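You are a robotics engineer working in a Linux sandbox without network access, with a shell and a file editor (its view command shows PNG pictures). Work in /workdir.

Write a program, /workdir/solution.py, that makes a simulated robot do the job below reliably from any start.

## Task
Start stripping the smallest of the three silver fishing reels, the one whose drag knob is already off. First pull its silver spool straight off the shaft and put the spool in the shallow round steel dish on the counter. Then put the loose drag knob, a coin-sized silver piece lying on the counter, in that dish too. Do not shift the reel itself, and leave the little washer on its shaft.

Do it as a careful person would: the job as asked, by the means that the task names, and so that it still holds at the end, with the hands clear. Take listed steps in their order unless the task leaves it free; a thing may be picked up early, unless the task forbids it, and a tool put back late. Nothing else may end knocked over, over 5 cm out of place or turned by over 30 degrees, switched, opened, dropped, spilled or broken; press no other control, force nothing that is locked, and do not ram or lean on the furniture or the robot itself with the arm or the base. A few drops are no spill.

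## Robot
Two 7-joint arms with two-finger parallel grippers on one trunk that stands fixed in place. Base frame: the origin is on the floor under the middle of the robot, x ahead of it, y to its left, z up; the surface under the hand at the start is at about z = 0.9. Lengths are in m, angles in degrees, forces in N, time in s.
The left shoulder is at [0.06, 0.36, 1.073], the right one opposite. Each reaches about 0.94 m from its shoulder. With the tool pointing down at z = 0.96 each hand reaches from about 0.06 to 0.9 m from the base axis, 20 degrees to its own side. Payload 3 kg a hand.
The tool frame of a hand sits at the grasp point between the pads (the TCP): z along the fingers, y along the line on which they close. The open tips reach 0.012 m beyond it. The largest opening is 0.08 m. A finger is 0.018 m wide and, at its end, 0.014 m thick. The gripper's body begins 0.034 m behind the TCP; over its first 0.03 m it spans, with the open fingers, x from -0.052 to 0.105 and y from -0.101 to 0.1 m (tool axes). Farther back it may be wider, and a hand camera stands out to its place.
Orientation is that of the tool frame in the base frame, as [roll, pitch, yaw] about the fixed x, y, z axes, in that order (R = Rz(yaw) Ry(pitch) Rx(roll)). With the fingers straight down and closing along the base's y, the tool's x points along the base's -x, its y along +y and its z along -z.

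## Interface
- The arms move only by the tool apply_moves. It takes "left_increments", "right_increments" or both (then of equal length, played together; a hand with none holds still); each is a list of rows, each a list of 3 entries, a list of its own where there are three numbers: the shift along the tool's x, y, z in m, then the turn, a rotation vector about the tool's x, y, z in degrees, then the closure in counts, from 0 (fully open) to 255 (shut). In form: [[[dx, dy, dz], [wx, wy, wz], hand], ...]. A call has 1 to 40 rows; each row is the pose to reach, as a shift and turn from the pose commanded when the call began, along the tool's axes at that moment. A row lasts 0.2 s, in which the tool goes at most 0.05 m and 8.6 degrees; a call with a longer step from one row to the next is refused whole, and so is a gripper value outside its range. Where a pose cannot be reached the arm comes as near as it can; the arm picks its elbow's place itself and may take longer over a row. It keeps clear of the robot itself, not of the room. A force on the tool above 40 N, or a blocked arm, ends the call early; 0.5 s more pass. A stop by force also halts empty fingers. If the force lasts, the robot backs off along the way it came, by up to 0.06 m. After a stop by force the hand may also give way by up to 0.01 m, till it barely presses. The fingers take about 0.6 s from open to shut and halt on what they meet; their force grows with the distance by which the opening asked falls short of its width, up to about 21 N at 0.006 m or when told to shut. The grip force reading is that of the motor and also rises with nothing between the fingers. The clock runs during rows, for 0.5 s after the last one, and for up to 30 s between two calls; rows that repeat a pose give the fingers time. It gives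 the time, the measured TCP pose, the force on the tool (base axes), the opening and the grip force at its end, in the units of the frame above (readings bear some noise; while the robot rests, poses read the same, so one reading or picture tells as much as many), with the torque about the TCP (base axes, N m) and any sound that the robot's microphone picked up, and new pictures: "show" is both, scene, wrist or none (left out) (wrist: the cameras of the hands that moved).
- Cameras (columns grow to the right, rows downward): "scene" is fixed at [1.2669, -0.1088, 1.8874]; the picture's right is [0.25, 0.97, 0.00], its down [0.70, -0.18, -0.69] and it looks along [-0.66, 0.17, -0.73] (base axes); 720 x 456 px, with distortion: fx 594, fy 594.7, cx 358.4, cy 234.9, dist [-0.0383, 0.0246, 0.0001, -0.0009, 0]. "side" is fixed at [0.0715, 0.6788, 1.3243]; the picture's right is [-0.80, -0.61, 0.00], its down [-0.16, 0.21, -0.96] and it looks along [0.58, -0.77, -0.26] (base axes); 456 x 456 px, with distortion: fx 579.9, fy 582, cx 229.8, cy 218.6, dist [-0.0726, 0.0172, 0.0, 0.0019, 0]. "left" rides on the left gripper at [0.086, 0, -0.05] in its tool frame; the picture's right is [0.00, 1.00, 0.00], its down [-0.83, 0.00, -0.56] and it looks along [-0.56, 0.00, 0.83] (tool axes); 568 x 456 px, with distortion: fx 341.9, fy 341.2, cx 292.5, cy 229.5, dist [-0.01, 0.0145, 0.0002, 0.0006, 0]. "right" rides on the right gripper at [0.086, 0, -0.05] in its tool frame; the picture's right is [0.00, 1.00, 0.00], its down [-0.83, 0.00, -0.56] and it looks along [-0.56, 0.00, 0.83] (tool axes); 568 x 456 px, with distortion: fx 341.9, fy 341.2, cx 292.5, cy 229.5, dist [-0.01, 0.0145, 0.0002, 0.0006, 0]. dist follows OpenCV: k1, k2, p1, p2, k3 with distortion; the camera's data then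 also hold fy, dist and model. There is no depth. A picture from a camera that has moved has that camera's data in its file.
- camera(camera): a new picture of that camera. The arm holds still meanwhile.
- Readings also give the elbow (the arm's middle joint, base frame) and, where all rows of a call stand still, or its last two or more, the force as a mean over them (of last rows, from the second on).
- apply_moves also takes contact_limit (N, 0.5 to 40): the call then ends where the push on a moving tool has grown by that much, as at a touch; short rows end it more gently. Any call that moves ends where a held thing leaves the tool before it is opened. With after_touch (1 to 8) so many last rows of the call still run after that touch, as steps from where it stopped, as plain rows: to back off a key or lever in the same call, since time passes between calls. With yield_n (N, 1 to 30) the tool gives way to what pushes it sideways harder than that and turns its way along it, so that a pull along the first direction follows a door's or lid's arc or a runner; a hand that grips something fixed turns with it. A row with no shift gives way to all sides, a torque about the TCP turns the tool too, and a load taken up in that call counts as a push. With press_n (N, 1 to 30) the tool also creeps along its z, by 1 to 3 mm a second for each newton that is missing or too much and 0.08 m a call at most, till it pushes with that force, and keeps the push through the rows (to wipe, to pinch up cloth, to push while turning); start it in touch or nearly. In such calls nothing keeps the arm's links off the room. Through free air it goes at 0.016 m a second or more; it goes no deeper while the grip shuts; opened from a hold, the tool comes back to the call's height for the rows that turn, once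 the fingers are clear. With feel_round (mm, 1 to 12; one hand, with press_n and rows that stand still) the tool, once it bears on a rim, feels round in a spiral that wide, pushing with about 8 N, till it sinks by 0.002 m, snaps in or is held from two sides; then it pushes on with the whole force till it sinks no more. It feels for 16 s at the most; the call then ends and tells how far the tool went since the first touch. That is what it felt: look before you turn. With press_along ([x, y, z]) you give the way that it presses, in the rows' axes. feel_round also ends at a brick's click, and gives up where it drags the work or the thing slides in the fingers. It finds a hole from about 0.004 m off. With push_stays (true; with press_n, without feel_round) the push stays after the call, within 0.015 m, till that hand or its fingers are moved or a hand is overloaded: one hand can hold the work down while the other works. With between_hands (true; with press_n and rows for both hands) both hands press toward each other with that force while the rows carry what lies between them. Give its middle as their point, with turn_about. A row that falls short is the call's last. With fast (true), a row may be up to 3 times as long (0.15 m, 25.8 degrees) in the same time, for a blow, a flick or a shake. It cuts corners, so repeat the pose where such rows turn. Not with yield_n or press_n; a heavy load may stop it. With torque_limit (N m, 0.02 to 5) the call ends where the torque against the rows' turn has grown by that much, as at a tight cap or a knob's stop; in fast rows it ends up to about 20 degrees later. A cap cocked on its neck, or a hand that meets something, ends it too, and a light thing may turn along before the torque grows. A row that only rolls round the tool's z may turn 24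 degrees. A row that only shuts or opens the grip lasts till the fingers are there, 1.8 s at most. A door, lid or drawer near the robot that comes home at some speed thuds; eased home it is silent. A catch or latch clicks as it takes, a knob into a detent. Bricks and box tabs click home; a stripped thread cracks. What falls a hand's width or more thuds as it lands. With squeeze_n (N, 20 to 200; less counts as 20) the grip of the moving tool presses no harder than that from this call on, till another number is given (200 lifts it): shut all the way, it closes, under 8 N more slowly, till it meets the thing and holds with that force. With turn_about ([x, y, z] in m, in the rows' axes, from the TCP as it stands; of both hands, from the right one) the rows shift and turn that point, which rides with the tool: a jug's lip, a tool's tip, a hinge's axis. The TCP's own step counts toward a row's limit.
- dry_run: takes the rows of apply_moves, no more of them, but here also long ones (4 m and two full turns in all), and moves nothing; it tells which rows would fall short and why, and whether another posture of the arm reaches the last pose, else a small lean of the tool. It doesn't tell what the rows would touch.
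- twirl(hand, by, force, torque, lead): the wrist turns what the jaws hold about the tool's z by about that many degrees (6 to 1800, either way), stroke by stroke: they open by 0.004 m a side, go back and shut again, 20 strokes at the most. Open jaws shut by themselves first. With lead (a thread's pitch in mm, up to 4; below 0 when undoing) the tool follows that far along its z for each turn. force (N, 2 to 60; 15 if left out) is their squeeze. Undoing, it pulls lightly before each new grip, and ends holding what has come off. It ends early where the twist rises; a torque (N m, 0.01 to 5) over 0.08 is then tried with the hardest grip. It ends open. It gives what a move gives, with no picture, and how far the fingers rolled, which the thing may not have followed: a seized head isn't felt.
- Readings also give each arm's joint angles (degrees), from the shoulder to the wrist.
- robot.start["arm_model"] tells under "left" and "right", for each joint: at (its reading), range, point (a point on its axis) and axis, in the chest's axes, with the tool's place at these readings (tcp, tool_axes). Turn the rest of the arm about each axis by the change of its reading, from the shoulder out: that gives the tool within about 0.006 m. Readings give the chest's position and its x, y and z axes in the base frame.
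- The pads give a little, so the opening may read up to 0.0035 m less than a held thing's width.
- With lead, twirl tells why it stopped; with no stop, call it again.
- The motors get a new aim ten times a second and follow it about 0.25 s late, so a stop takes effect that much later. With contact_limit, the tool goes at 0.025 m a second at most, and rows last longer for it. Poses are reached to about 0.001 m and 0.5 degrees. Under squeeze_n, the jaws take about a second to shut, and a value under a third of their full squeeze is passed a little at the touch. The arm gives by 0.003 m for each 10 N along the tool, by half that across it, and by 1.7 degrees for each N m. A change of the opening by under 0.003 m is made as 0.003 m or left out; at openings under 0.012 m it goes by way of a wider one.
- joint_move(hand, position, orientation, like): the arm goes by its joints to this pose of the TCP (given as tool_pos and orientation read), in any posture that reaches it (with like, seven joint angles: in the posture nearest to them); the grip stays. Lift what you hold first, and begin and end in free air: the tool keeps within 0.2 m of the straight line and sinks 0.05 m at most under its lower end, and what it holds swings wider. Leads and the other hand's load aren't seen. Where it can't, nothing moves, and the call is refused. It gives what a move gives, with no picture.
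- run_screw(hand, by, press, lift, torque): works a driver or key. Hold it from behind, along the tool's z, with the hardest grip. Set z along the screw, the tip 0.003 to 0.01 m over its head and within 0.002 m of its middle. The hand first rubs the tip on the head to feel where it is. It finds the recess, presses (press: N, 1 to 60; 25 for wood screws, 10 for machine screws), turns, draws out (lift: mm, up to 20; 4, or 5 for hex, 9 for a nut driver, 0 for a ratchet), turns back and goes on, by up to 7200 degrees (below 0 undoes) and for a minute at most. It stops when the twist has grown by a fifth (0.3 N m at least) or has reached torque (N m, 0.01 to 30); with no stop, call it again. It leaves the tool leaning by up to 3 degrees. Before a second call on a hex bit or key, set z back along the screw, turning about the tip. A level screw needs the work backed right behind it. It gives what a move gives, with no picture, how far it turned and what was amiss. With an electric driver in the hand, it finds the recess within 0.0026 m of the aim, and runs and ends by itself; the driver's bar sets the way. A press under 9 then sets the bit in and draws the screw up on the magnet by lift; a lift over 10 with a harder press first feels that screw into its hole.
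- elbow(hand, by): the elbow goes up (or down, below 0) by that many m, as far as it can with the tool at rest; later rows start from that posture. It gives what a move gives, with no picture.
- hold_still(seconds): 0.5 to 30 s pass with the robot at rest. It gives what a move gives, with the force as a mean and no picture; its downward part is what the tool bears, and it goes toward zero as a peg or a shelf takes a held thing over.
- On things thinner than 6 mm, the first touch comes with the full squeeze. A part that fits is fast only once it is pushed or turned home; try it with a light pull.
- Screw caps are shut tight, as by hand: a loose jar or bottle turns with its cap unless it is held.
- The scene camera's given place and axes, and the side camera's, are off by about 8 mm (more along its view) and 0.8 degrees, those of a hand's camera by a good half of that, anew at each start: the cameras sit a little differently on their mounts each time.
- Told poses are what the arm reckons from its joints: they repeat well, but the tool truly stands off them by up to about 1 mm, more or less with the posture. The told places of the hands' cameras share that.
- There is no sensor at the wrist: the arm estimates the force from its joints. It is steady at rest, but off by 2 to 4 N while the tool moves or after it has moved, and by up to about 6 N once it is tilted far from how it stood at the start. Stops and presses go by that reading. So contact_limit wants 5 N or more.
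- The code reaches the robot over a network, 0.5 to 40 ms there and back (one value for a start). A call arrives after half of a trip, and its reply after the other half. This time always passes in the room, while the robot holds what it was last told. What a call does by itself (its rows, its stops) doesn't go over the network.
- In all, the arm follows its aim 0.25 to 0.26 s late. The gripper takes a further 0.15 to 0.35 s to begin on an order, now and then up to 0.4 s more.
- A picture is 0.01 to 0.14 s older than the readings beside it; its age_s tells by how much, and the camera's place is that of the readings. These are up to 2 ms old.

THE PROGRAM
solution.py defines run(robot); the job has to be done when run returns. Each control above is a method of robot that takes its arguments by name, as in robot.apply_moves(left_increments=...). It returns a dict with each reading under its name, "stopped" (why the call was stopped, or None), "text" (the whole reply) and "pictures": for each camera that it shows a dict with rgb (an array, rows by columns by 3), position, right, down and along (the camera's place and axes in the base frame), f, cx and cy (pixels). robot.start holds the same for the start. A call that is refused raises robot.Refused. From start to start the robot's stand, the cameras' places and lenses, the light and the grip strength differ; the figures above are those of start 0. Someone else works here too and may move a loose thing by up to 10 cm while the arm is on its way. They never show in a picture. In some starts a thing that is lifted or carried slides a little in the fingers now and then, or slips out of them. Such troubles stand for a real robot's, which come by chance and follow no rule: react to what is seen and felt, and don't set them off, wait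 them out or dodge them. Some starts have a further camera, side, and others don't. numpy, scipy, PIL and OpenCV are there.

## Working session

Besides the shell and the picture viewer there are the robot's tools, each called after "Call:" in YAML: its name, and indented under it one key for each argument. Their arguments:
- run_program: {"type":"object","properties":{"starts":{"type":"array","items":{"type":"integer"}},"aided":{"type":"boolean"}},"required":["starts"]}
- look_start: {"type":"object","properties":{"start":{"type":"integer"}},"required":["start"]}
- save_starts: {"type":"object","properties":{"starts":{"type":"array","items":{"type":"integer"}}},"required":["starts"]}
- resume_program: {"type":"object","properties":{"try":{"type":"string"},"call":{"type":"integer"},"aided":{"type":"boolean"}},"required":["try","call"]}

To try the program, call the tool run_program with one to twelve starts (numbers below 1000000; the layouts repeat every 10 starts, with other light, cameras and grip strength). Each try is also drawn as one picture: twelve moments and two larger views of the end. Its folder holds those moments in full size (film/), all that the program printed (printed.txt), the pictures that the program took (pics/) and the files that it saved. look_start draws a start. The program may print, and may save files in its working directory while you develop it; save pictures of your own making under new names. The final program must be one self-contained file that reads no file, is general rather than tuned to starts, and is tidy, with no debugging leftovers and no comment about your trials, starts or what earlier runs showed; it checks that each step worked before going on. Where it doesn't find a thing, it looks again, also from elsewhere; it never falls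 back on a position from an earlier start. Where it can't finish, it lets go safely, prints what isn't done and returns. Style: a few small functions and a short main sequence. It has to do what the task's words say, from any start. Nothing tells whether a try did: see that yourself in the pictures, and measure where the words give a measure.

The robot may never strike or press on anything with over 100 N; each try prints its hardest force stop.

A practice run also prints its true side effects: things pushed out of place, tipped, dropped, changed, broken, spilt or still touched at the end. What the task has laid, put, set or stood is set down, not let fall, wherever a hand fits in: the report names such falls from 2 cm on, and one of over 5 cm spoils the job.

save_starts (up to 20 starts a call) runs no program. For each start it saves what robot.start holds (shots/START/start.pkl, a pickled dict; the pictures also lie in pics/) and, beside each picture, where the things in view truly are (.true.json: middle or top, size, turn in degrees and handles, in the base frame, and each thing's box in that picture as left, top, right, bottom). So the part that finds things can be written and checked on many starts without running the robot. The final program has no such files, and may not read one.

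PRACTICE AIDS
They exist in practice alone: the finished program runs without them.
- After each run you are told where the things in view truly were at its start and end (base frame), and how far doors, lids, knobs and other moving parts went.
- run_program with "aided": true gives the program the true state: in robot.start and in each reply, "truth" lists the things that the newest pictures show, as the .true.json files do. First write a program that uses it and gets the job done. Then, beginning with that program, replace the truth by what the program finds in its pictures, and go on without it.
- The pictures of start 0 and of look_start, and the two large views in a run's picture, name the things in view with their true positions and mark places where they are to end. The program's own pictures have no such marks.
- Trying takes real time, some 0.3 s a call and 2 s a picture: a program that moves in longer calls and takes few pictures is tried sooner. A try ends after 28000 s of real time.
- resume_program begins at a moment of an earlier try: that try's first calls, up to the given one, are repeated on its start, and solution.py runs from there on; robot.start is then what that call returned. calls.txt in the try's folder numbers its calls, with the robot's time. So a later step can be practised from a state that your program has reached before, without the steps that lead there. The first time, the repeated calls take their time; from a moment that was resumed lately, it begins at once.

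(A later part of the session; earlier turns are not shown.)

```bash
cd /workdir; cat src/e_bench.py
```

```text
# ---------------------------------------------------------------- the counter as a whole

class Bench:
    """The two arms, and what they last saw of the counter."""

    def __init__(self, robot):
        self.arms = [Arm(robot, "left"), Arm(robot, "right")]
        self.floor = COUNTER
        self.surveys = 0
        self.views = self.tops = self.dish = None
        self.contents = {}

    def survey(self):
        """Picture the whole counter with both hands, from other sides each time. True if the dish shows."""
        for arm in self.arms:
            arm.park()
            arm.jaws(OPEN)
        self.views = [view for arm in self.arms for view in self.sweep(arm, yaw=(0, 30, 60)[self.surveys % 3])]
        self.surveys += 1
        self.tops = relief(self.views)
        dish = best_match(self.views, DISH, spots_round(), self.floor)
        if dish:
            self.dish, self.contents = self.grounded(dish), {}
        return bool(dish)

    def sweep(self, arm, yaw):
        views = []
        for x, y in zip(itertools.cycle((0.55, 0.66, 0.48, 0.60, 0.40)), np.linspace(0.38, 0.02, 10)):
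            arm.move(upright([x, y * arm.sign, COUNTER + 0.29], -yaw * arm.sign, -12))
            views.append(arm.look())
        arm.park()
        if not self.surveys:
            arm.eye = eye_from_features(views, arm.eye)
        return views

    def spot(self, thing):
        """A thing in the last survey, or None. A tall one must show in the relief as well."""
        top = max(rest.top for rest in thing.rests) * MM
        if top > 0.03:
            spots = spots_under(self.tops, self.floor + top - 5 * MM)
        else:
            spots = spots_like_disc(self.views, thing.rests[0].radius - 1, self.floor + 7 * MM)
        return best_match(self.views, thing, spots, self.floor)

    def first_outside(self, things):
        """Survey, and return the first of the things that is not in the dish with its match, or None."""
        for _ in range(3):
            missing = DISH
            for thing in things if self.survey() else ():
                missing, found = thing, self.spot(thing)
                if not found:
                    break
                if apart(found.pose.at, self.dish.pose.at) > DISH_FLOOR_RADIUS + (8 - found.rest.radius) * MM:
                    return thing, found
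                self.contents[thing.name] = found
            if len(self.contents) == len(things):
                return None
        raise GiveUp(f"the {missing.name} was not found")

    def grounded(self, found):
        """The same match, standing exactly on the counter."""
        at = np.append(found.pose.at[:2], self.floor + found.rest.height * MM)
        return found._replace(pose=Pose(at, found.pose.axes))

    def forget(self, point, radius):
        """Clear the relief round a point."""
        self.tops = self.tops[apart(self.tops, point) > radius]

    def obstacles(self):
        """Points that the hands keep off. The dish mirrors too much for the relief, so its shape stands in."""
        tops = self.tops[(self.tops[:, 2] > self.floor + 6 * MM) & (apart(self.tops, self.dish.pose.at) > 0.075)]
        return np.vstack([tops, self.dish.pose.at + DISH_WALL, *map(bulk, self.contents.values())])

    def dish_is_at(self, found):
        """Take note of where the dish now is. True if that is where it was."""
        shift = (found.pose.at - self.dish.pose.at) * [1, 1, 0]
        self.forget(self.dish.pose.at, 0.075)
        self.dish = found._replace(pose=shifted(self.dish.pose, shift))
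        self.contents = {name: c._replace(pose=shifted(c.pose, shift)) for name, c in self.contents.items()}
        return np.linalg.norm(shift) < 4 * MM


def still_there(views, thing, found, share=0.8):
    """The thing matched anew, if it shows where it was with this share of its least score; else None."""
    again = refine(views, found.rest, found.pose)
    stayed = apart(again.pose.at, found.pose.at) < 5 * MM
    return again if stayed and again.score >= share * thing.least_score else None


# ---------------------------------------------------------------- pulling the spool

def facing_spool(reel, height, x=0, y=0):
    """The pulling hand, in line with the shaft at this height (mm) over the spool's middle."""
    return Pose(placed(np.array([x, y, height]) * MM, reel), reel.axes @ frame(-Z, Y))


def at_foot(reel, back):
    """The steadying hand, this far (mm) short of pinching the reel's foot plate."""
    axes = reel.axes @ turn(X, -5) @ frame(-Y, Z)
    return Pose(placed(np.array([71.5, 0, -13]) * MM, reel) - (8 + back) * MM * axes[:, 2], axes)


def cast_roles(bench, reel):
    """The arm that pulls and the arm that steadies the reel."""
    for puller, holder in (bench.arms, bench.arms[::-1]):
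        if (puller.reaches(facing_spool(reel, 120), facing_spool(reel, 7))
                and holder.reaches(at_foot(reel, 80), at_foot(reel, 0))):
            return puller, holder
    raise GiveUp("the hands do not reach the reel")


def steady_reel(puller, holder, reel):
    """Pinch the foot plate, so that the pull doesn't lift the reel. Returns the reel, or None if that failed."""
    puller.jaws(56 * MM)
    holder.jaws(24 * MM)
    views = puller.looks_from(facing_spool(reel.pose, 120, y=-50), facing_spool(reel.pose, 90, x=40),
                              facing_spool(reel.pose, 90, x=-30))
    reel = still_there(views, REEL, reel)
    reel = reel and still_there(views + holder.looks_from(at_foot(reel.pose, 80)), REEL, reel)
    if not reel:
        return None
    if (holder.move(at_foot(reel.pose, 25)) and holder.creep(at_foot(reel.pose, 0))
            and still_there([puller.look()], REEL, reel) and holder.shut_on(2.5 * MM)):
        return reel
    let_reel_go(holder)
    return None


def let_reel_go(holder):
    holder.jaws(20 * MM)
    holder.move(shifted(holder.pose, -0.07 * holder.pose.axes[:, 2]), pace=0.02)
    holder.park()


def take_hold_of_reel(bench):
    """Find the reel and steady it. Returns the pulling arm, the steadying arm and the reel."""
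    for _ in range(4):
        _, reel = bench.first_outside([REEL])
        puller, holder = cast_roles(bench, reel.pose)
        reel = steady_reel(puller, holder, reel)
        if reel:
            bench.floor = reel.pose.at[2] - reel.rest.height * MM
            bench.dish = bench.grounded(bench.dish)
            bench.tops = np.vstack([bench.tops, placed(reel.rest.outline[:, 0], reel.pose)])
            return puller, holder, reel.pose
    raise GiveUp("the reel could not be steadied")


def spool_on_shaft(puller, reel):
    """Where to aim at the spool, whether it sits on the shaft or hangs on its tip; None if it does neither."""
    puller.jaws(56 * MM)
    views = puller.looks_from(facing_spool(reel, 90, x=-30), facing_spool(reel, 75, x=15), from_above=False)
    spool = loose_spool(views, reel, range(-20, 21, 4), range(-32, 5, 4), range(0, 41, 4),
                        range(-10, 41, 10), range(-50, 51, 10))
    if not spool:
        return None
    askew = np.degrees(np.arcsin(spool.axes[:, 2] @ reel.axes[:, 0]))
    return Pose(spool.at, reel.axes @ turn(Y, np.clip(askew, -15, 15) if abs(askew) > 5 else 0))


def spool_load(spool, hand):
    """The spool, in this pose, as the load of a hand."""
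    held = Pose((spool.at - hand.at) @ hand.axes, hand.axes.T @ spool.axes)
    rims = placed(np.vstack([ring(23, 20), ring(23, -20)])[:, 0], held)
    return Load(np.array([rims.min(0), rims.max(0)]), placed(-20 * MM * Z, held), held.axes[:, 2])


def draw_spool(puller, spool, reel):
    """Take the spool by its lip and skirt, with one finger inside the bail, and draw it well clear of the shaft."""
    clear = facing_spool(Pose(spool.at, reel.axes), 75 - (spool.at - reel.at) @ reel.axes[:, 2] / MM)
    if puller.move(facing_spool(spool, 45)) and puller.creep(facing_spool(spool, 26)):
        puller.jaws(49 * MM)
        if puller.creep(facing_spool(spool, 7)) and puller.shut_on(43 * MM):
            puller.load = spool_load(spool, facing_spool(spool, 7))
            if puller.creep(clear, limit=20) and puller.load:
                return True
    puller.load = None
    puller.jaws(49 * MM)
    puller.move(shifted(puller.pose, -0.03 * puller.pose.axes[:, 2]), facing_spool(reel, 85), pace=0.01)
    return False


def take_aside(puller, reel):
    """Bring the spool upright beside the reel, and see whether it has slid in the fingers."""
    aside = placed(np.array([75, 0, 68]) * MM, reel)
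    puller.move(Pose(aside, frame(-Z, puller.pose.axes[:, 0] - X)), pace=0.015)
    if puller.load:
        gripped = Pose(placed(7 * MM * Z, puller.pose), puller.pose.axes @ frame(-Z, Y))
        seen = loose_spool([puller.look(hide_load=False)], gripped, [0], range(-24, 9, 4), range(-24, 5, 4),
                           range(-60, 61, 10), [0])
        puller.load = spool_load(seen or gripped, puller.pose)


def pull_spool(bench):
    """Take the spool off the reel. Returns the arm that pulled; its hand is empty if the spool got away."""
    puller, holder, reel = take_hold_of_reel(bench)
    try:
        for _ in range(6):
            spool = spool_on_shaft(puller, reel)
            if not spool or draw_spool(puller, spool, reel):
                break
        else:
            raise GiveUp("the spool does not come off the shaft")
    finally:
        let_reel_go(holder)
    if puller.load:
        take_aside(puller, reel)
    return puller


# ---------------------------------------------------------------- picking up

def grasp_pose(found, grip, yaw, lean):
    """The hand's pose for a grip. A leaning hand works with the lower corners of its fingertips."""
    tips = found.pose.at + (found.pose.axes @ found.rest.axes.T @ grip.tips - found.rest.height * Z) * MM
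    axes = upright(tips, yaw, lean).axes
    return Pose(tips - axes @ [6 * MM * np.sign(lean), 0, 12 * MM], axes)


def grasp_poses(found, grip, lean):
    """The hand's poses for a grip, from all sides."""
    facing = bearing(found.pose.axes @ found.rest.axes.T @ X)
    return [grasp_pose(found, grip, facing + line + side, lean) for line in grip.bearings for side in (90, 270)]


def plan_grasp(bench, found):
    """The arm, grip, lean and pose that take a thing with the most room to spare; or None."""
    points, choices = bench.obstacles(), []
    for grip, lean in itertools.product(found.rest.grips, (0, 12, -12, -25, -35)):
        boxes = np.concatenate([finger_boxes((grip.width + 12) * MM), HAND])
        for pose in grasp_poses(found, grip, lean):
            cost = crowding(pose, boxes, points) + abs(lean) / 40
            for arm in bench.arms:
                yaw, span = arm.yaw(pose.axes), apart(pose.at - 0.2 * pose.axes[:, 2], arm.shoulder)
                if arm.turns_to(yaw) and span < 0.8:
                    strain = abs(yaw) / 600 + 0.05 * (yaw * arm.sign > 0) + 0.3 * span
                    choices.append((cost + strain, arm, grip, lean, pose))
    for _, arm, grip, lean, pose in sorted(choices, key=lambda choice: choice[0]):
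        if arm.reaches(*arm.route(backed(pose, ABOVE_ALL - 0.03)), shifted(pose, [0.01, 0, -0.005])):
            return arm, grip, lean, pose
    return None


def load_of(found, pose):
    """A resting thing as the load of a hand in this pose."""
    base = (found.pose.at - found.rest.height * MM * Z - pose.at) @ pose.axes
    corners = np.vstack([(bulk(found) - pose.at) @ pose.axes, base])
    return Load(np.array([corners.min(0), corners.max(0)]), base, Z @ pose.axes)


def pick_up(bench, thing, found):
    """Pick a thing off the counter. Returns the arm that went for it; its hand is empty if that failed."""
    found = bench.grounded(found)
    bench.forget(found.pose.at, (found.rest.radius + 9) * MM)
    plan = plan_grasp(bench, found)
    if not plan:
        raise GiveUp(f"no hand reaches the {thing.name}")
    arm, grip, lean, pose = plan
    arm.jaws((grip.width + 12) * MM)
    high = backed(pose, ABOVE_ALL - 0.03)
    views = arm.looks_from(shifted(high, -0.05 * X), high, backed(pose, pose.at[2] + 0.05))
    found = still_there(views, thing, found, share=0.7)
    if not (found and still_there(views[-1:], thing, found, share=0.7)):
        return arm
    found = bench.grounded(found)
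    pose = min(grasp_poses(found, grip, lean), key=lambda other: angle(other, pose))
    (arm.creep if grip.tips[2] else arm.touch_down)(pose)
    if arm.pose.at[2] < pose.at[2] + 4 * MM and arm.shut_on(grip.width * MM):
        arm.load = load_of(found, pose)
    else:
        arm.move(shifted(arm.pose, 3 * MM * Z))
        arm.jaws((grip.width + 12) * MM)
    return arm


# ---------------------------------------------------------------- carrying and setting down

def over_obstacles(corners, boxes, points):
    """The way through the corners, each pose lifted as far as it needs to be. Near its end it may pass closer."""
    way = [corners[0]] + [pose for a, b in zip(corners, corners[1:]) for pose in between(a, b, 0.02)]
    lifts = []
    for pose in way:
        margin = min(2 * MM + 0.1 * apart(pose.at, way[-1].at), 8 * MM)
        lifts.append(next((lift for lift in np.arange(0, 0.15, 4 * MM)
                           if clearances(shifted(pose, lift * Z), boxes, points).min() > margin), 0.15))
    steps = np.arange(len(way))
    lifts = (lifts - 0.015 * (abs(steps[:, None] - steps) - 1).clip(0)).max(1)
    return [shifted(pose, lift * Z) for pose, lift in zip(way, lifts)]


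def carry(bench, arm, goal):
    """Take the load to just over a pose by the lowest way, so that it would not fall far."""
    points, boxes = bench.obstacles(), np.concatenate([arm.boxes(), HAND])
    end = shifted(goal, 0.025 * Z)
    start = Pose(np.append(arm.pose.at[:2], end.at[2]), arm.pose.axes)
    detours = [[]] + [[shifted(end, way)] for way in ring(90, 0, count=12)[:, 0]]
    ways = [over_obstacles([start, *detour, end], boxes, points) for detour in detours]
    return arm.move(*min(ways, key=lambda way: sum(pose.at[2] - end.at[2] + 0.015 for pose in way)), pace=0.021)


def plan_set_down(bench, arm, spots):
    """The pose that rests the load on one of the spots with room to open the hand; or None."""
    points = bench.obstacles()
    boxes = np.concatenate([finger_boxes(arm.gap + RELEASE), HAND, [arm.load.box]])
    level = Rotation.align_vectors(Z, arm.pose.axes @ arm.load.up)[0].as_matrix() @ arm.pose.axes
    spins = [spin for spin in range(-90, 91, 15) if arm.turns_to(arm.yaw(level) + spin)]
    choices = []
    for spot, spin in itertools.product(spots, spins):
        axes = turn(Z, spin) @ level
        pose = Pose(spot - axes @ arm.load.base, axes)
        choices.append((crowding(pose, boxes, points) + abs(spin) / 600 + 3 * apart(spot, arm.pose.at), pose))
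    return next((pose for _, pose in sorted(choices, key=lambda choice: choice[0])[:60]
                 if arm.reaches(shifted(pose, 0.03 * Z), pose)), None)


def spots_in_dish(bench):
    """Places on the dish's floor, off its middle so that two things fit."""
    radii = (24, 28, 32, 36) if bench.contents else (21,)
    return bench.dish.pose.at + DISH_FLOOR * Z + np.vstack([ring(radius, 0, count=12)[:, 0] for radius in radii])


def dish_in_place(bench, views, share=0.8):
    """The dish, if it shows where it was or the spool in it, which hides much of it, clearly does; else None."""
    spool = bench.contents.get(SPOOL.name)
    return still_there(views, DISH, bench.dish, share) or spool and still_there(views, SPOOL, spool, 1.6) and bench.dish


def sight_dish(bench, arm):
    """The dish as the loaded hand sees it, from higher up if need be; or None."""
    spots = spots_round(bench.dish.pose.at, 0.13)
    for rise in (0, 0.05, 0.07):
        if rise:
            arm.move(shifted(arm.pose, rise * Z), pace=0.02)
        views = [arm.look()]
        found = dish_in_place(bench, views, share=1.1) or best_match(views, DISH, spots, bench.floor)
        if found:
            return found
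    return None


def passes_rim(bench, arm, goal):
    """Lower the load past the dish's rim in short steps. False once it touches or the dish is not seen in place."""
    return all(arm.creep(shifted(goal, height * MM * Z)) and dish_in_place(bench, [arm.look()])
               for height in (19, 13))


def put_in_dish(bench, arm):
    """Carry the load to the dish, following it if it is moved; lower the load until it touches, and let go."""
    sightings = 0
    for _ in range(6):
        goal = arm.load and plan_set_down(bench, arm, spots_in_dish(bench))
        dish = goal and carry(bench, arm, goal) and sight_dish(bench, arm)
        if not (dish and arm.load):
            break
        sightings = sightings + 1 if bench.dish_is_at(dish) else 0
        if sightings and (passes_rim(bench, arm, goal) or sightings > 1):
            arm.touch_down(goal)
            arm.release()
    put_aside(bench, arm)


def put_aside(bench, arm):
    """Put whatever the hand still holds down on a free part of the counter."""
    if arm.load:
        spots = grid(np.arange(0.35, 0.7, 0.03), np.arange(-0.3, 0.3, 0.03), [bench.floor])
        goal = plan_set_down(bench, arm, spots[apart(spots, bench.dish.pose.at) > 0.12])
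        if not (goal and carry(bench, arm, goal)) and arm.load:
            goal = shifted(arm.pose, (bench.floor - placed(arm.load.base, arm.pose)[2]) * Z)
        if arm.load:
            arm.touch_down(goal)
        arm.release()


# ---------------------------------------------------------------- the job

def fill_dish(bench, things, arm):
    """Get the things into the dish in their order; `arm` may hold the first. Each survey checks the last step."""
    for _ in range(12):
        put_in_dish(bench, arm)
        outside = bench.first_outside(things)
        if not outside:
            return
        arm = pick_up(bench, *outside)
    raise GiveUp("too many attempts failed")


def run(robot):
    bench = Bench(robot)
    try:
        fill_dish(bench, [SPOOL, KNOB], pull_spool(bench))
    except (GiveUp, robot.Refused) as trouble:
        for arm in bench.arms:
            put_aside(bench, arm)
        missing = [thing.name for thing in (SPOOL, KNOB) if thing.name not in bench.contents]
        print(f"Not done: {trouble}. Not seen in the dish: {' and '.join(missing)}.")
    for arm in bench.arms:
        arm.park()
```

```bash
cd /workdir; ./tr.sh 036_start28 036_start33 036_start32 2>&1; cat tr.sh; cat stress.py
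```

```text
== 036_start28
0 drops {'spool': 0.4115259151209255, 'knob': 0.298518659293852}; 53 B reel 20 0.43@[720 80 960]az94; 105 shut left 0.0427 [719 85 967]y78; 105 load [ 0. 0. 27] [-0. 0. -1.]; 119 load [ 2. 1. 28] [-0.02 -0.05 -1. ]; 119 take_aside None; 119 set_down [ 456 -109 931]y33; 119 DROP spool [([0.513, -0.005, 0.921], 89)]; 127 STOP the held thing left the tool [473 -78 960]y33; 127 short left [473 -78 960]y33 [ 456 -109 956]y33 [29, 16, 18, 116, -8, 46, 85]; 127 carry z 956-964 end[960, 960, 956, 956] n17; 181 B spool 20 0.39@[512 -5.2 918]az107; 181 grasp right w38 0 [512 -5.2 939]y17; 215 S spool 3 0.30@[512 -5.4 922]az108; 215 S spool 1 0.30@[512 -5.1 922]az108; 220 shut right 0.0374 [512 -5.3 938]y18; 220 set_down [471 -81 943]y18; 223 carry z 968-968 end[968, 968, 968, 968] n6; 228 touch [471 -81 942]y19; 280 B spool 20 0.39@[471 -81 922]az108; 280 B knob 20 0.54@[758 -15 898]z1; 280 grasp right w27 12 [758 -12 912]y90; 318 S knob 3 0.56@[757 -14 900 ]z1; 318 S knob 1 0.60@[757 -14 900 ]z1; 323 touch [757 -11 914 ]y90; 324 shut right 0.0259 [757 -11 914 ]y90; 324 set_down [ 471 -123 916]y90; 324 DROP knob [([0.511, -0.122, 0.918], 48)]; 332 STOP the held thing left the tool [ 471 -123 941]y90; 332 short right [ 471 -123 941]y90 [ 471 -123 941]y90 [21, -2, 8, 145, 20, 34, -78]; 332 carry z 941-945 end[945, 945, 941, 941] n18; 387 B spool 20 0.40@[472 -80 922]az107; 387 B knob 20 None; 466 B spool 20 0.39@[471 -80 922]az108; 466 B knob 20 None; 546 B spool 20 0.39@[471 -81 922]az108; 546 B knob 20 None
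Not done: the drag knob was not found. Not seen in the dish: drag knob.
== 036_start33
0 drops {'spool': 0.13121985954826523, 'knob': 0.26114958093190976}; 53 B reel 20 0.45@[670 79 961 ]az94; 103 shut left 0.0426 [671  84 966]y78; 103 load [ 0. -0. 27] [-0. 0. -1.]; 115 DROP spool [([0.62, 0.097, 0.922], 89)]; 121 STOP the held thing left the tool [ 594 131 1003]y33; 121 short left [ 594 131 1003]y33 [ 594 131 1003]y33 [8, 10, 15, 116, -4, 54, 59]; 121 take_aside None; 173 B spool 20 0.36@[619 96 919]az58; 173 grasp right w38 -25 [620  95 941]y148; 209 S spool 3 0.33@[620 97 920]az60; 209 S spool 1 0.39@[620 97 920]az60; 214 shut right 0.0371 [620 97 941]y150; 214 set_down [404 -89 945]y150; 219 carry z 970-1014 end[978, 978, 974, 970] n16; 225 touch [404 -88 945]y150; 282 B spool 20 0.45@[403 -89 923]az62; 282 B knob 20 0.47@[707 -15 898]z1; 282 grasp right w27 12 [707 -12 912]y90; 319 S knob 3 0.33@[707 -15 901]z1; 319 S knob 1 None 0.41@[698 -6.9 901]z1; 372 B spool 20 0.46@[404 -89 924]az61; 372 B knob 20 0.57@[778 43 899]z1; 372 grasp right w27 -12 [782 42 912]y170; 412 S knob 3 0.53@[780 45 900]z1; 412 S knob 1 0.59@[780 45 900]z1; 414 touch [773 44 956]y170; 420 short right [ 772  42 1056]y170 [ 773  44 1090 ]y170 [32, 61, -1, 27, -7, 82, -138]; 469 B spool 20 0.47@[403 -89 924]az63; 469 B knob 20 0.62@[779 43 898]z1; 469 grasp right w27 -12 [782 42 912]y170; 509 S knob 3 0.54@[780 44 900]z1; 509 S knob 1 0.60@[780 44 900]z1; 514 touch [783 44 914]y170; 515 shut right 0.0246 [783 44 914]y170; 515 set_down [ 446 -114 916]y140; 515 DROP knob [([0.604, -0.092, 0.906], 0)]; 524 STOP the held thing left the tool [ 585 -111 942]y147; 524 short right [ 585 -111 942]y147 [ 446 -114 941]y140 [33, 13, -6, 124, -15, 38, -109]; 524 carry z 941-973 end[945, 945, 941, 941] n23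; 576 B spool 20 0.43@[403 -89 923]az62; 576 B knob 20 0.61@[604 -92 898]z1; 576 grasp left w27 0 [604 -92 911]y-20; 614 S knob 3 0.55@[604 -91 899]z1; 614 S knob 1 0.41@[604 -91 899]z1; 619 touch [604 -92 912]y-20; 620 shut left 0.0258 [604 -92 912]y-20; 620 set_down [ 444 -111 915]y-35; 624 carry z 940-940 end[940, 940, 940, 940] n10; 629 touch [ 443 -112 916]y-35; 682 B spool 20 0.46@[404 -89 924]az60; 682 B knob 20 0.54@[ 443 -112 901]z1
== 036_start32
0 drops {'spool': 0.41780592164997893, 'knob': 0.2684061301634618}; 54 B reel 20 0.45@[721 81 961]az95; 105 shut left 0.0427 [719 86 965 ]y78; 105 load [ 0. -0. 27] [-0. 0. -1.]; 120 load [ 9. 1. 27] [-0.07 -0.05 -1. ]; 120 take_aside None; 120 set_down [ 461 -105 930]y33; 120 DROP spool [([0.487, -0.083, 0.923], 0)]; 128 STOP the held thing left the tool [469 -90 955]y33; 128 short left [469 -90 955]y33 [ 461 -105 955]y33 [25, 18, 24, 116, -15, 46, 92]; 128 carry z 955-963 end[959, 959, 955, 955] n17; 182 B spool 20 0.53@[488 -82 922]z1; 182 B knob 20 0.65@[758 -14 899]z1; 182 grasp right w27 12 [758 -11 912]y80; 221 S knob 3 0.51@[757 -13 900]z1; 221 S knob 1 0.46@[757 -14 900]z1; 226 touch [758 -10 914 ]y80; 227 shut right 0.0266 [758 -10 914 ]y80; 227 set_down [ 455 -108 916]y35; 227 DROP knob [([0.554, -0.157, 0.906], 0)]; 235 STOP the held thing left the tool [ 516 -176 940]y38; 235 short right [ 516 -176 940]y38 [ 455 -108 941]y35 [27, -1, -6, 146, 8, 24, -23]; 235 carry z 941-949 end[945, 945, 941, 941] n22; 290 B spool 20 0.51@[487 -83 923]z1; 290 B knob 20 0.42@[ 554 -155 900]z1; 290 grasp right w27 0 [ 554 -155 911]y-10; 327 S knob 3 0.51@[ 554 -156 898]z1; 327 S knob 1 0.52@[ 554 -156 898]z1; 332 touch [ 554 -156 912]y-10; 333 shut right 0.0263 [ 554 -156 912]y-10; 333 set_down [ 451 -110 915]y35; 337 carry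 z 940-940 end[940, 940, 940, 940] n13; 342 touch [ 451 -109 916]y35; 396 B spool 20 0.56@[488 -82 921]z1; 396 B knob 20 0.63@[ 451 -110 901]z1
#!/bin/bash
for r in "$@"; do echo "== $r"; grep -v "still_there knobless reel . 0\|still_there dish 1 0\|best_match dish 20 0\|pick_up\|spool_on_shaft \[\|draw_spool True\|shut right 0.00" runs/$r/trace.txt | python3 -c "
import sys,re
o=[]
for l in sys.stdin:
    l=l.strip()
    if 'carry z' in l: z=eval(l[l.index('['):]); l=l[:l.index('[')]+f'{min(z)}-{max(z)} end{z[-4:]} n{len(z)}'
    l=re.sub(r'(\d\d)\.\d?',r'\1',l).replace('best_match','B').replace('still_there','S').replace('drag ','').replace('knobless ','').replace('plan_','').replace('  ',' ')
    o.append(l[:95])
print('; '.join(o))"; cat runs/$r/printed.txt; done

import os
class Proxy:
    def __init__(self,robot):
        self.r=robot; self.arms={}; rng=np.random.default_rng(int.from_bytes(os.urandom(4),'little'))
        self.left={'spool':rng.uniform(0.04,0.42),'knob':rng.uniform(0.02,0.32)}; out('drops',self.left)
    def __getattr__(self,n): return getattr(self.r,n)
    def apply_moves(self,**k):
        side='left' if 'left_increments' in k else 'right'; arm=self.arms[side]; rows=k[side+'_increments']
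        if arm.load:
            what='spool' if arm.gap>0.033 else 'knob'
            P=np.array([[0,0,0]]+[r[0] for r in rows]); d=np.cumsum(np.linalg.norm(np.diff(P,axis=0),axis=1))
            if d[-1]>self.left[what]:
                i=int(np.argmax(d>self.left[what])); self.left[what]=1e9; c=round(255*(1-(arm.gap+0.008)/0.08))
                rows=[[r[0],r[1],c if j>=i else r[2]] for j,r in enumerate(rows[:i+3])]; rows+=[rows[-1]]*2
                self.r.apply_moves(**{**k,side+'_increments':rows})
                self.r.hold_still(seconds=2)
                t=self.r.camera(camera=side).get('truth') or []; t+=self.r.camera(camera='scene').get('truth') or []
                out('DROP',what,[(x['centre'],x.get('tilt')) for x in t if x['name'].startswith('small silver reel') and x['name'].endswith(what)][:1])
                r=self.r.apply_moves(**{side+'_increments':[[[0,0,0],[0,0,0],c]]}); r['stopped']='the held thing left the tool'; arm.closure=c; return r
            self.left[what]-=d[-1]
        return self.r.apply_moves(**k)
_init=Arm.__init__
def init2(self,robot,side): _init(self,robot,side); robot.arms[side]=self
Arm.__init__=init2
_run3=run
def run(robot): _run3(Proxy(robot))
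```

```bash
cd /workdir; cat src/a_views.py src/b_models.py
```

```text
"""Pull the spool off the knobless fishing reel, then put spool and drag knob in the steel dish.

Things are found by matching their edges, given as curves in space, to several pictures of the
hand cameras at once. Lengths are in metres unless they are multiplied by MM.
"""
import itertools
from collections import namedtuple

import cv2
import numpy as np
from scipy import ndimage
from scipy.optimize import least_squares
from scipy.spatial import cKDTree
from scipy.spatial.transform import Rotation

MM = 0.001
X, Y, Z = np.eye(3)
COUNTER = 0.9                                     # nominal height of the counter
AREA = np.array([[0.2, -0.56], [0.92, 0.56]])     # what the hands can reach of it

Pose = namedtuple("Pose", "at axes")
EYE = Pose(np.array([0.086, 0.0, -0.05]),         # a hand camera's nominal pose in the tool frame
           np.array([[0.0, -0.8266, -0.5628], [1.0, 0.0, 0.0], [0.0, -0.5628, 0.8266]]))


class GiveUp(Exception):
    """The job cannot be carried on."""


# ---------------------------------------------------------------- geometry

def unit(v):
    return np.asarray(v, float) / np.linalg.norm(v, axis=-1, keepdims=True)


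def frame(z, towards):
    """Axes with the given z, and x as near to `towards` as can be."""
    y = unit(np.cross(z, towards))
    return np.column_stack([np.cross(y, unit(z)), y, unit(z)])


def turn(axis, degrees):
    return Rotation.from_rotvec(np.multiply.outer(degrees, axis), degrees=True).as_matrix()


def bearing(v):
    return np.degrees(np.arctan2(v[1], v[0]))


def grid(*ranges):
    return np.stack(np.meshgrid(*ranges, indexing="ij"), -1).reshape(-1, len(ranges))


def placed(points, pose):
    return points @ pose.axes.T + pose.at


def in_parts(score, trials):
    """Score very many trials, a thousand at a time."""
    return np.concatenate([score(part) for part in np.array_split(trials, len(trials) // 1000 + 1)])


def climb(score, start, span, rounds, steps=5, shrink=0.6):
    """Maximise a score over ever finer grids."""
    best, span = np.array(start, float), np.array(span, float)
    offsets = grid(*[np.linspace(-1, 1, steps) if s else [0.0] for s in span])
    for i in range(rounds):
        trials = best + offsets * span * shrink ** i
        scores = in_parts(score, trials)
        best = trials[scores.argmax()]
    return best, scores.max()


# ---------------------------------------------------------------- pictures

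def finger_boxes(gap):
    """Opposite corners of boxes round both fingers, in the tool frame."""
    parts = np.array([[[-9, 0, -9], [9, 14, 12]], [[-11, 0, -22], [11, 21, -9]], [[-11, 0, -34], [11, 26, -22]]]) * MM
    one = parts + Y * gap / 2
    return np.concatenate([one, one * [1, -1, 1]])


def sample(image, pixels, outside=0):
    flat = pixels.reshape(-1, 2).astype(np.float32)
    padded = np.pad(flat, ((0, -len(flat) % 1024), (0, 0))).reshape(-1, 1024, 2)
    values = cv2.remap(image, padded, None, cv2.INTER_LINEAR, borderValue=(outside,) * 3)
    return values.reshape(-1, *image.shape[2:])[:len(flat)].reshape(pixels.shape[:-1] + image.shape[2:])


class View:
    """An undistorted hand camera picture. `eye` is the camera's pose and `boxes` hide parts, both in the tool frame."""

    def __init__(self, picture, tool, eye, boxes):
        self.tool = tool
        self.mount(eye)
        self.lens = np.array([[picture["f"], 0, picture["cx"]], [0, picture["fy"], picture["cy"]], [0, 0, 1]])
        size = picture["rgb"].shape[1::-1]
        maps = cv2.initUndistortRectifyMap(self.lens, np.array(picture["dist"]), None, self.lens, size, cv2.CV_32F)
        self.grey = cv2.remap(cv2.cvtColor(picture["rgb"], cv2.COLOR_RGB2GRAY), *maps, cv2.INTER_CUBIC,
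                              borderMode=cv2.BORDER_REPLICATE)
        self.light = np.log(self.grey.astype(np.float32) + 20)
        clear = np.ones(self.light.shape, np.uint8)
        for box in boxes:
            outline = cv2.convexHull(self.project(placed(grid(*box.T), tool)).round().astype(np.int32))
            cv2.fillConvexPoly(clear, outline, 0)
        self.clear = cv2.erode(clear, np.ones((7, 7), np.uint8), borderValue=0)
        self.fields = {}

    def mount(self, eye):
        self.origin, self.axes = placed(eye.at, self.tool), self.tool.axes @ eye.axes

    def rays(self, pixels):
        return unit(np.column_stack([pixels, np.ones(len(pixels))]) @ np.linalg.inv(self.lens).T @ self.axes.T)

    def project(self, points):
        q = (points - self.origin) @ (self.axes @ self.lens.T)
        return q[..., :2] / np.maximum(q[..., 2:], MM)

    def heading(self, points, tangents):
        """Pixels of points on a curve, and the curve's direction there as a unit complex number."""
        matrix = (self.axes @ self.lens.T).astype(np.float32)
        q, d = (points - self.origin.astype(np.float32)) @ matrix, tangents @ matrix
        pixels = q[..., :2] / np.maximum(q[..., 2:], MM)
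        along = d[..., :2] - pixels * d[..., 2:]
        along = along[..., 0] + 1j * along[..., 1]
        return pixels, along / (abs(along) + 1e-6)

    def slope(self, blur):
        smooth = cv2.GaussianBlur(self.light, (0, 0), blur)
        return np.dstack([cv2.Sobel(smooth, -1, 1, 0), cv2.Sobel(smooth, -1, 0, 1)]) / 8

    def edges(self, pixels, distance, blur):
        """At each pixel: the edge's direction as a double angle, smeared by `blur` at that distance; if it shows."""
        zoom = max(1, round(0.4 / distance) / 2)
        spread = round(2 * blur * self.lens[0, 0] / distance) / 2
        if (zoom, spread) not in self.fields:
            gx, gy = zoom * self.slope(0.7 * zoom).transpose(2, 0, 1)
            field = np.dstack([gy * gy - gx * gx, -2 * gx * gy]) / (gx * gx + gy * gy + 0.04 ** 2)[..., None]
            if spread:
                field = cv2.GaussianBlur(field, (0, 0), spread)
            field = np.dstack([field * self.clear[..., None], self.clear])
            self.fields[zoom, spread] = (127 * field + 128.5).astype(np.uint8)
        return (sample(self.fields[zoom, spread], pixels, outside=128).astype(np.float32) - 128) / 127


def eye_from_pads(picture, tool, gap):
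    """How the camera sits on its mount, from where the edges of the dark finger pads appear."""
    view = View(picture, tool, EYE, [])
    ends = np.array([[[8.8, 9.0, 11], [8.8, 9.0, -4]], [[8, 8.4, -4.2], [-8, 8.4, -4.2]]]) * MM + Y * gap / 2
    ends = np.concatenate([ends, ends[:, ::-1] * [1, -1, 1]])
    points = placed(np.vstack([np.linspace(a, b, 13)[2:-2] for a, b in ends]), tool)
    along = view.heading(points, np.repeat(ends[:, 1] - ends[:, 0], 9, 0) @ tool.axes.T)[1]
    seen = (points - view.origin) @ view.axes

    def contrast(blur):
        slope = view.slope(blur)

        def score(mounts):
            q = (seen - mounts[:, None, :3]) @ turn(Z, mounts[:, 3]) @ view.lens.T
            g = sample(slope, q[..., :2] / q[..., 2:])
            rise = g[..., 0] * along.imag - g[..., 1] * along.real
            return (np.sign(rise) * np.sqrt(abs(rise))).mean(1)
        return score

    rough, _ = climb(contrast(2.0), np.zeros(4), [15 * MM, 15 * MM, 24 * MM, 0], rounds=1, steps=35)
    fine, _ = climb(contrast(1.0), rough, [MM, MM, MM, 0.9], rounds=8)
    return Pose(placed(fine[:3], EYE), EYE.axes @ turn(Z, fine[3]))


def eye_from_features(views, eye):
    """Swing a camera about the finger pads until the rays to features that its pictures share meet."""
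    sift, matcher = cv2.SIFT_create(contrastThreshold=0.02), cv2.BFMatcher()
    features = {view: sift.detectAndCompute(view.grey, view.clear) for view in views}
    pairs = []
    for a, b in itertools.combinations([v for v in views if len(features[v][0]) > 20], 2):
        (points_a, looks_a), (points_b, looks_b) = features[a], features[b]
        good = [m for m, rival in matcher.knnMatch(looks_a, looks_b, k=2) if m.distance < 0.7 * rival.distance]
        if len(good) > 15 and np.linalg.norm(a.origin - b.origin) > 0.03:
            pairs.append((a, b, [points_a[m.queryIdx].pt for m in good], [points_b[m.trainIdx].pt for m in good]))

    def swung(spin):
        return Pose(turn(spin, 1) @ eye.at, turn(spin, 1) @ eye.axes)

    def misses(spin):
        for view in views:
            view.mount(swung(spin))
        pixels = [a.lens[0, 0] * (unit(np.cross(b.origin - a.origin, a.rays(p))) * b.rays(q)).sum(1)
                  for a, b, p, q in pairs]
        return np.concatenate([spin] + pixels)

    spin = np.zeros(3)
    for tolerance in (2.0, 0.5):
        spin = least_squares(misses, spin, loss="cauchy", f_scale=tolerance).x
    misses(spin)
    return swung(spin)


# ---------------------------------------------------------------- shapes
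# An outline is an array of edge samples: a point, the edge's direction, the side from which it shows.

def ring(radius, height, out=0.0, up=0.0, count=24):
    """A circle about z (mm) that shows from its outside, from above, or (neither given) from anywhere."""
    radial = turn(Z, np.linspace(0, 360, count, endpoint=False)) @ X
    return np.stack([(radius * radial + height * Z) * MM, np.cross(Z, radial), out * radial + up * Z], 1)


def flank(radius, height):
    """Lines along z round a cylinder (mm): its contour, and the streaks that shiny metal shows."""
    samples = ring(radius, height, out=1)
    samples[:, 1] = Z
    return samples


def wire(*corners, count):
    """A line through corners (mm) that shows from anywhere."""
    steps = np.linspace(0, len(corners) - 1, count)
    points = np.column_stack([np.interp(steps, range(len(corners)), c) for c in np.transpose(corners)]) * MM
    return np.stack([points, unit(np.gradient(points, axis=0)), 0 * points], 1)


FACE = np.vstack([ring(2.8, 14.7, up=1, count=8), ring(11.2, 15, up=1), ring(15.3, 17, up=1), ring(21.8, 16, 1, 1.5)])
SKIRT = np.vstack([ring(3, -2, up=-1, count=8), ring(20.6, -18.3, up=-1), ring(22.2, -18.7, 1, -1.5)])
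WAIST = np.vstack([ring(21.8, 13.5, 1), ring(21.7, -1.5, 1)])
SPOOL_SIDES = np.vstack([FACE, WAIST, ring(20.8, -19.8, 1, -1.5), flank(22.3, -12)])
# The reel's frame sits in the middle of its spool: x towards the foot, y away from the crank, z along the shaft.
BAIL = wire((-35, -27, 5), (-41, -16, 8.5), (-43, 0, 10), (-40, 13, 10), (-31, 26, 8.5), (-17, 33.5, 5.5), count=20)
STEM = np.vstack([wire((28, 1.5, -39), (60, 2, -31), count=8), wire((28, 2, -45), (48, 1, -39), count=6)])
FOOT = np.vstack([wire((71, 5.4, -52), (70, 4, -9), count=12), wire((71, -5.4, -52), (70, -4, -9), count=8)])

KNOB_TOP = np.vstack([ring(13.6, 3.3, count=32), ring(13.3, 0, 1)])
KNOB_BOTTOM = np.vstack([ring(13.6, 0.6, count=32), ring(13.6, 3.3, 1, count=12), ring(2.4, 0, count=16)])

# A grip on a thing at yaw 0: where the fingertips go (mm, from the counter under its origin),
# the bearings of the lines they may close along, and the thing's width there (mm).
Grip = namedtuple("Grip", "tips bearings width")
# A way to rest on the counter: the origin's height (mm), the axes at yaw 0, whether yaw shows,
# the radius and the top (mm) of the room taken up, and the grips.
Rest = namedtuple("Rest", "outline height axes directed radius top grips")
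Thing = namedtuple("Thing", "name least_score rests")
Found = namedtuple("Found", "score pose rest")

LEVEL, OVERTURNED, ANY_WAY = np.eye(3), turn(X, 180), range(0, 180, 10)
DISH = Thing("dish", 0.4, [
    Rest(np.vstack([ring(63, 19.8, count=48), ring(56.5, 18, count=32), ring(49.5, 2, count=16)]),
         0, LEVEL, False, 63, 20, [])])
DISH_WALL = np.vstack([ring(r, h, count=72) for r, h in ((52, 9), (56, 19), (63, 20))])[:, 0]
DISH_FLOOR, DISH_FLOOR_RADIUS = 4 * MM, 50 * MM
REEL = Thing("knobless reel", 0.3, [
    Rest(np.vstack([FACE, ring(22, -1.5, 1, count=16), BAIL, STEM, FOOT]),
         62, turn(Y, 40) @ turn(Z, 77), True, 23, 82, [])])
SPOOL = Thing("spool", 0.26, [
    Rest(np.vstack([FACE, WAIST, ring(22.2, -19, 1)]), 19, LEVEL, False, 23, 38, [Grip((0, 0, 13), ANY_WAY, 43)]),
    Rest(np.vstack([SKIRT, WAIST, ring(21.6, 17, 1)]), 19, OVERTURNED, False, 23, 38, [Grip((0, 0, 13), ANY_WAY, 43)]),
    Rest(SPOOL_SIDES, 22, turn(Y, 91), True, 26, 45, [Grip((-10, 0, 10), [90], 44), Grip((0, 0, 28), [0], 38)])])
KNOB = Thing("drag knob", 0.42, [
    Rest(KNOB_TOP, 0, LEVEL, False, 14, 12, [Grip((0, 0, 0), ANY_WAY, 27)]),
    Rest(KNOB_BOTTOM, 12, OVERTURNED, False, 14, 12, [Grip((0, 0, 0), ANY_WAY, 27)]),
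    Rest(KNOB_BOTTOM, 11, turn(X, 145), True, 14, 19, [Grip((0, -1, 0), [0], 27)])])


# ---------------------------------------------------------------- matching

def agreement(views, outline, places, axes, blur):
    """How well an outline lies on the pictures' edges at each place (with its axes), from -1 to 1.

    The outline's mean direction doesn't count, or plain parallel lines would match.
    """
    turned = (outline @ np.swapaxes(axes, -1, -2)[..., None, :, :]).astype(np.float32)
    points = turned[..., 0, :] + places[:, None].astype(np.float32)
    total, seen = np.zeros((2, len(places)))
    for view in views:
        sight = (view.origin - places).astype(np.float32)
        shows = (turned[..., 2, :] @ sight[..., None])[..., 0] >= 0
        pixels, along = view.heading(points, turned[..., 1, :])
        edge = view.edges(pixels, np.linalg.norm(sight.mean(0)), blur) * shows[..., None]
        along *= along
        count = edge[..., 2].sum(1) + 1e-3
        mean = (along * edge[..., 2]).sum(1) / count
        along -= mean[:, None]
        total += (edge[..., 0] * along.real + edge[..., 1] * along.imag).sum(1)
        seen += count * (1 - abs(mean) ** 2)
    return total / np.maximum(seen, 0.35 * len(outline) * min(len(views), 4))


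def scan(views, outline, places, axes, blur):
    """The agreement at very many places."""
    return in_parts(lambda part: agreement(views, outline, part, axes, blur), places)


def refine(views, rest, pose):
    """The best match within a few millimetres and degrees of a pose. One picture can't tell the height."""
    def moved(steps):
        return pose.at + steps[..., :3] * MM, turn(Z, steps[..., 3]) @ pose.axes

    step, span = np.zeros(4), np.array([3, 3, 2.5 * (len(views) > 1), 6 * (rest.directed and len(views) > 1)])
    for blur, share in ((1.2 * MM, 1), (0.5 * MM, 0.25)):
        step, score = climb(lambda s: agreement(views, rest.outline, *moved(s), blur) - (s[:, 2] / 25) ** 2,
                            step, span * share, rounds=4)
    return Found(score, Pose(*moved(step)), rest)


def is_bright(views, point):
    """Whether what lies at a point is about as light as its pictures, as silver is and black plastic isn't."""
    patch = point + ring(5, 0)[:, 0]
    tones = [sample(v.light, v.project(patch)).mean() - np.median(v.light)
             for v in views if sample(v.clear, v.project(patch)).all()]
    return bool(tones) and np.median(tones) > -0.4


def search(views, rest, spots, floor):
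    """The few best matches of a silver thing that rests in this way at one of the spots (x, y)."""
    places = np.column_stack([spots, np.full(len(spots), floor + rest.height * MM)])
    attitudes = turn(Z, np.arange(0, 360, 10) if rest.directed else [0]) @ rest.axes
    scores = np.array([scan(views, rest.outline[::2], places, axes, 1.6 * MM) for axes in attitudes])
    matches = []
    while len(matches) < 5 and scores.max() > 0:
        attitude, spot = np.unravel_index(scores.argmax(), scores.shape)
        matches.append(refine(views, rest, Pose(places[spot], attitudes[attitude])))
        scores[:, np.linalg.norm(places - places[spot], axis=1) < 5 * MM] = 0
    return [match for match in matches if rest.radius > 15 or is_bright(views, match.pose.at)]


def best_match(views, thing, spots, floor):
    """The thing, resting in any of its ways at one of the spots, or None."""
    matches = [match for rest in thing.rests if len(spots) for match in search(views, rest, spots, floor)]
    return max((m for m in matches if m.score >= thing.least_score), key=lambda m: m.score, default=None)


def loose_spool(views, pose, *ranges):
    """The spool's pose, or None, among shifts (x, y, z in mm) and tilts (about x, y) from a pose."""
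    def moved(steps):
        return placed(steps[..., :3] * MM, pose), pose.axes @ turn(steps[..., 3:] @ [X, Y], 1)

    def polished(step):
        for blur, share in ((1.2 * MM, 1), (0.5 * MM, 0.25)):
            step, score = climb(lambda s: agreement(views, outline, *moved(s), blur),
                                step, np.array([2, 2, 2, 5, 5]) * share, rounds=5, steps=3, shrink=0.75)
        return score, step

    outline, steps = SPOOL.rests[0].outline, grid(*ranges)
    scores = in_parts(lambda part: agreement(views, outline[::2], *moved(part), 2 * MM), steps)
    score, step = max(map(polished, steps[scores.argsort()[-6:]]), key=lambda match: match[0])
    return Pose(*moved(step)) if score > 0.38 else None


def spots_round(point=AREA[0], reach=np.inf):
    """Places on a 3 mm grid over the counter within reach of a point."""
    spots = grid(*[np.arange(a, b, 3 * MM) for a, b in AREA.T])
    return spots[np.linalg.norm(spots - point[:2], axis=1) < reach]


def spots_like_disc(views, radius, height):
    """The places over the counter that look most like a disc of this radius (mm) at about this height."""
    spots = spots_round()
    scores = scan(views, ring(radius, 0, count=16), np.insert(spots, 2, height, 1), LEVEL, 2.5 * MM)
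    return spots[np.sort(np.argsort(scores)[-1500:])]
```

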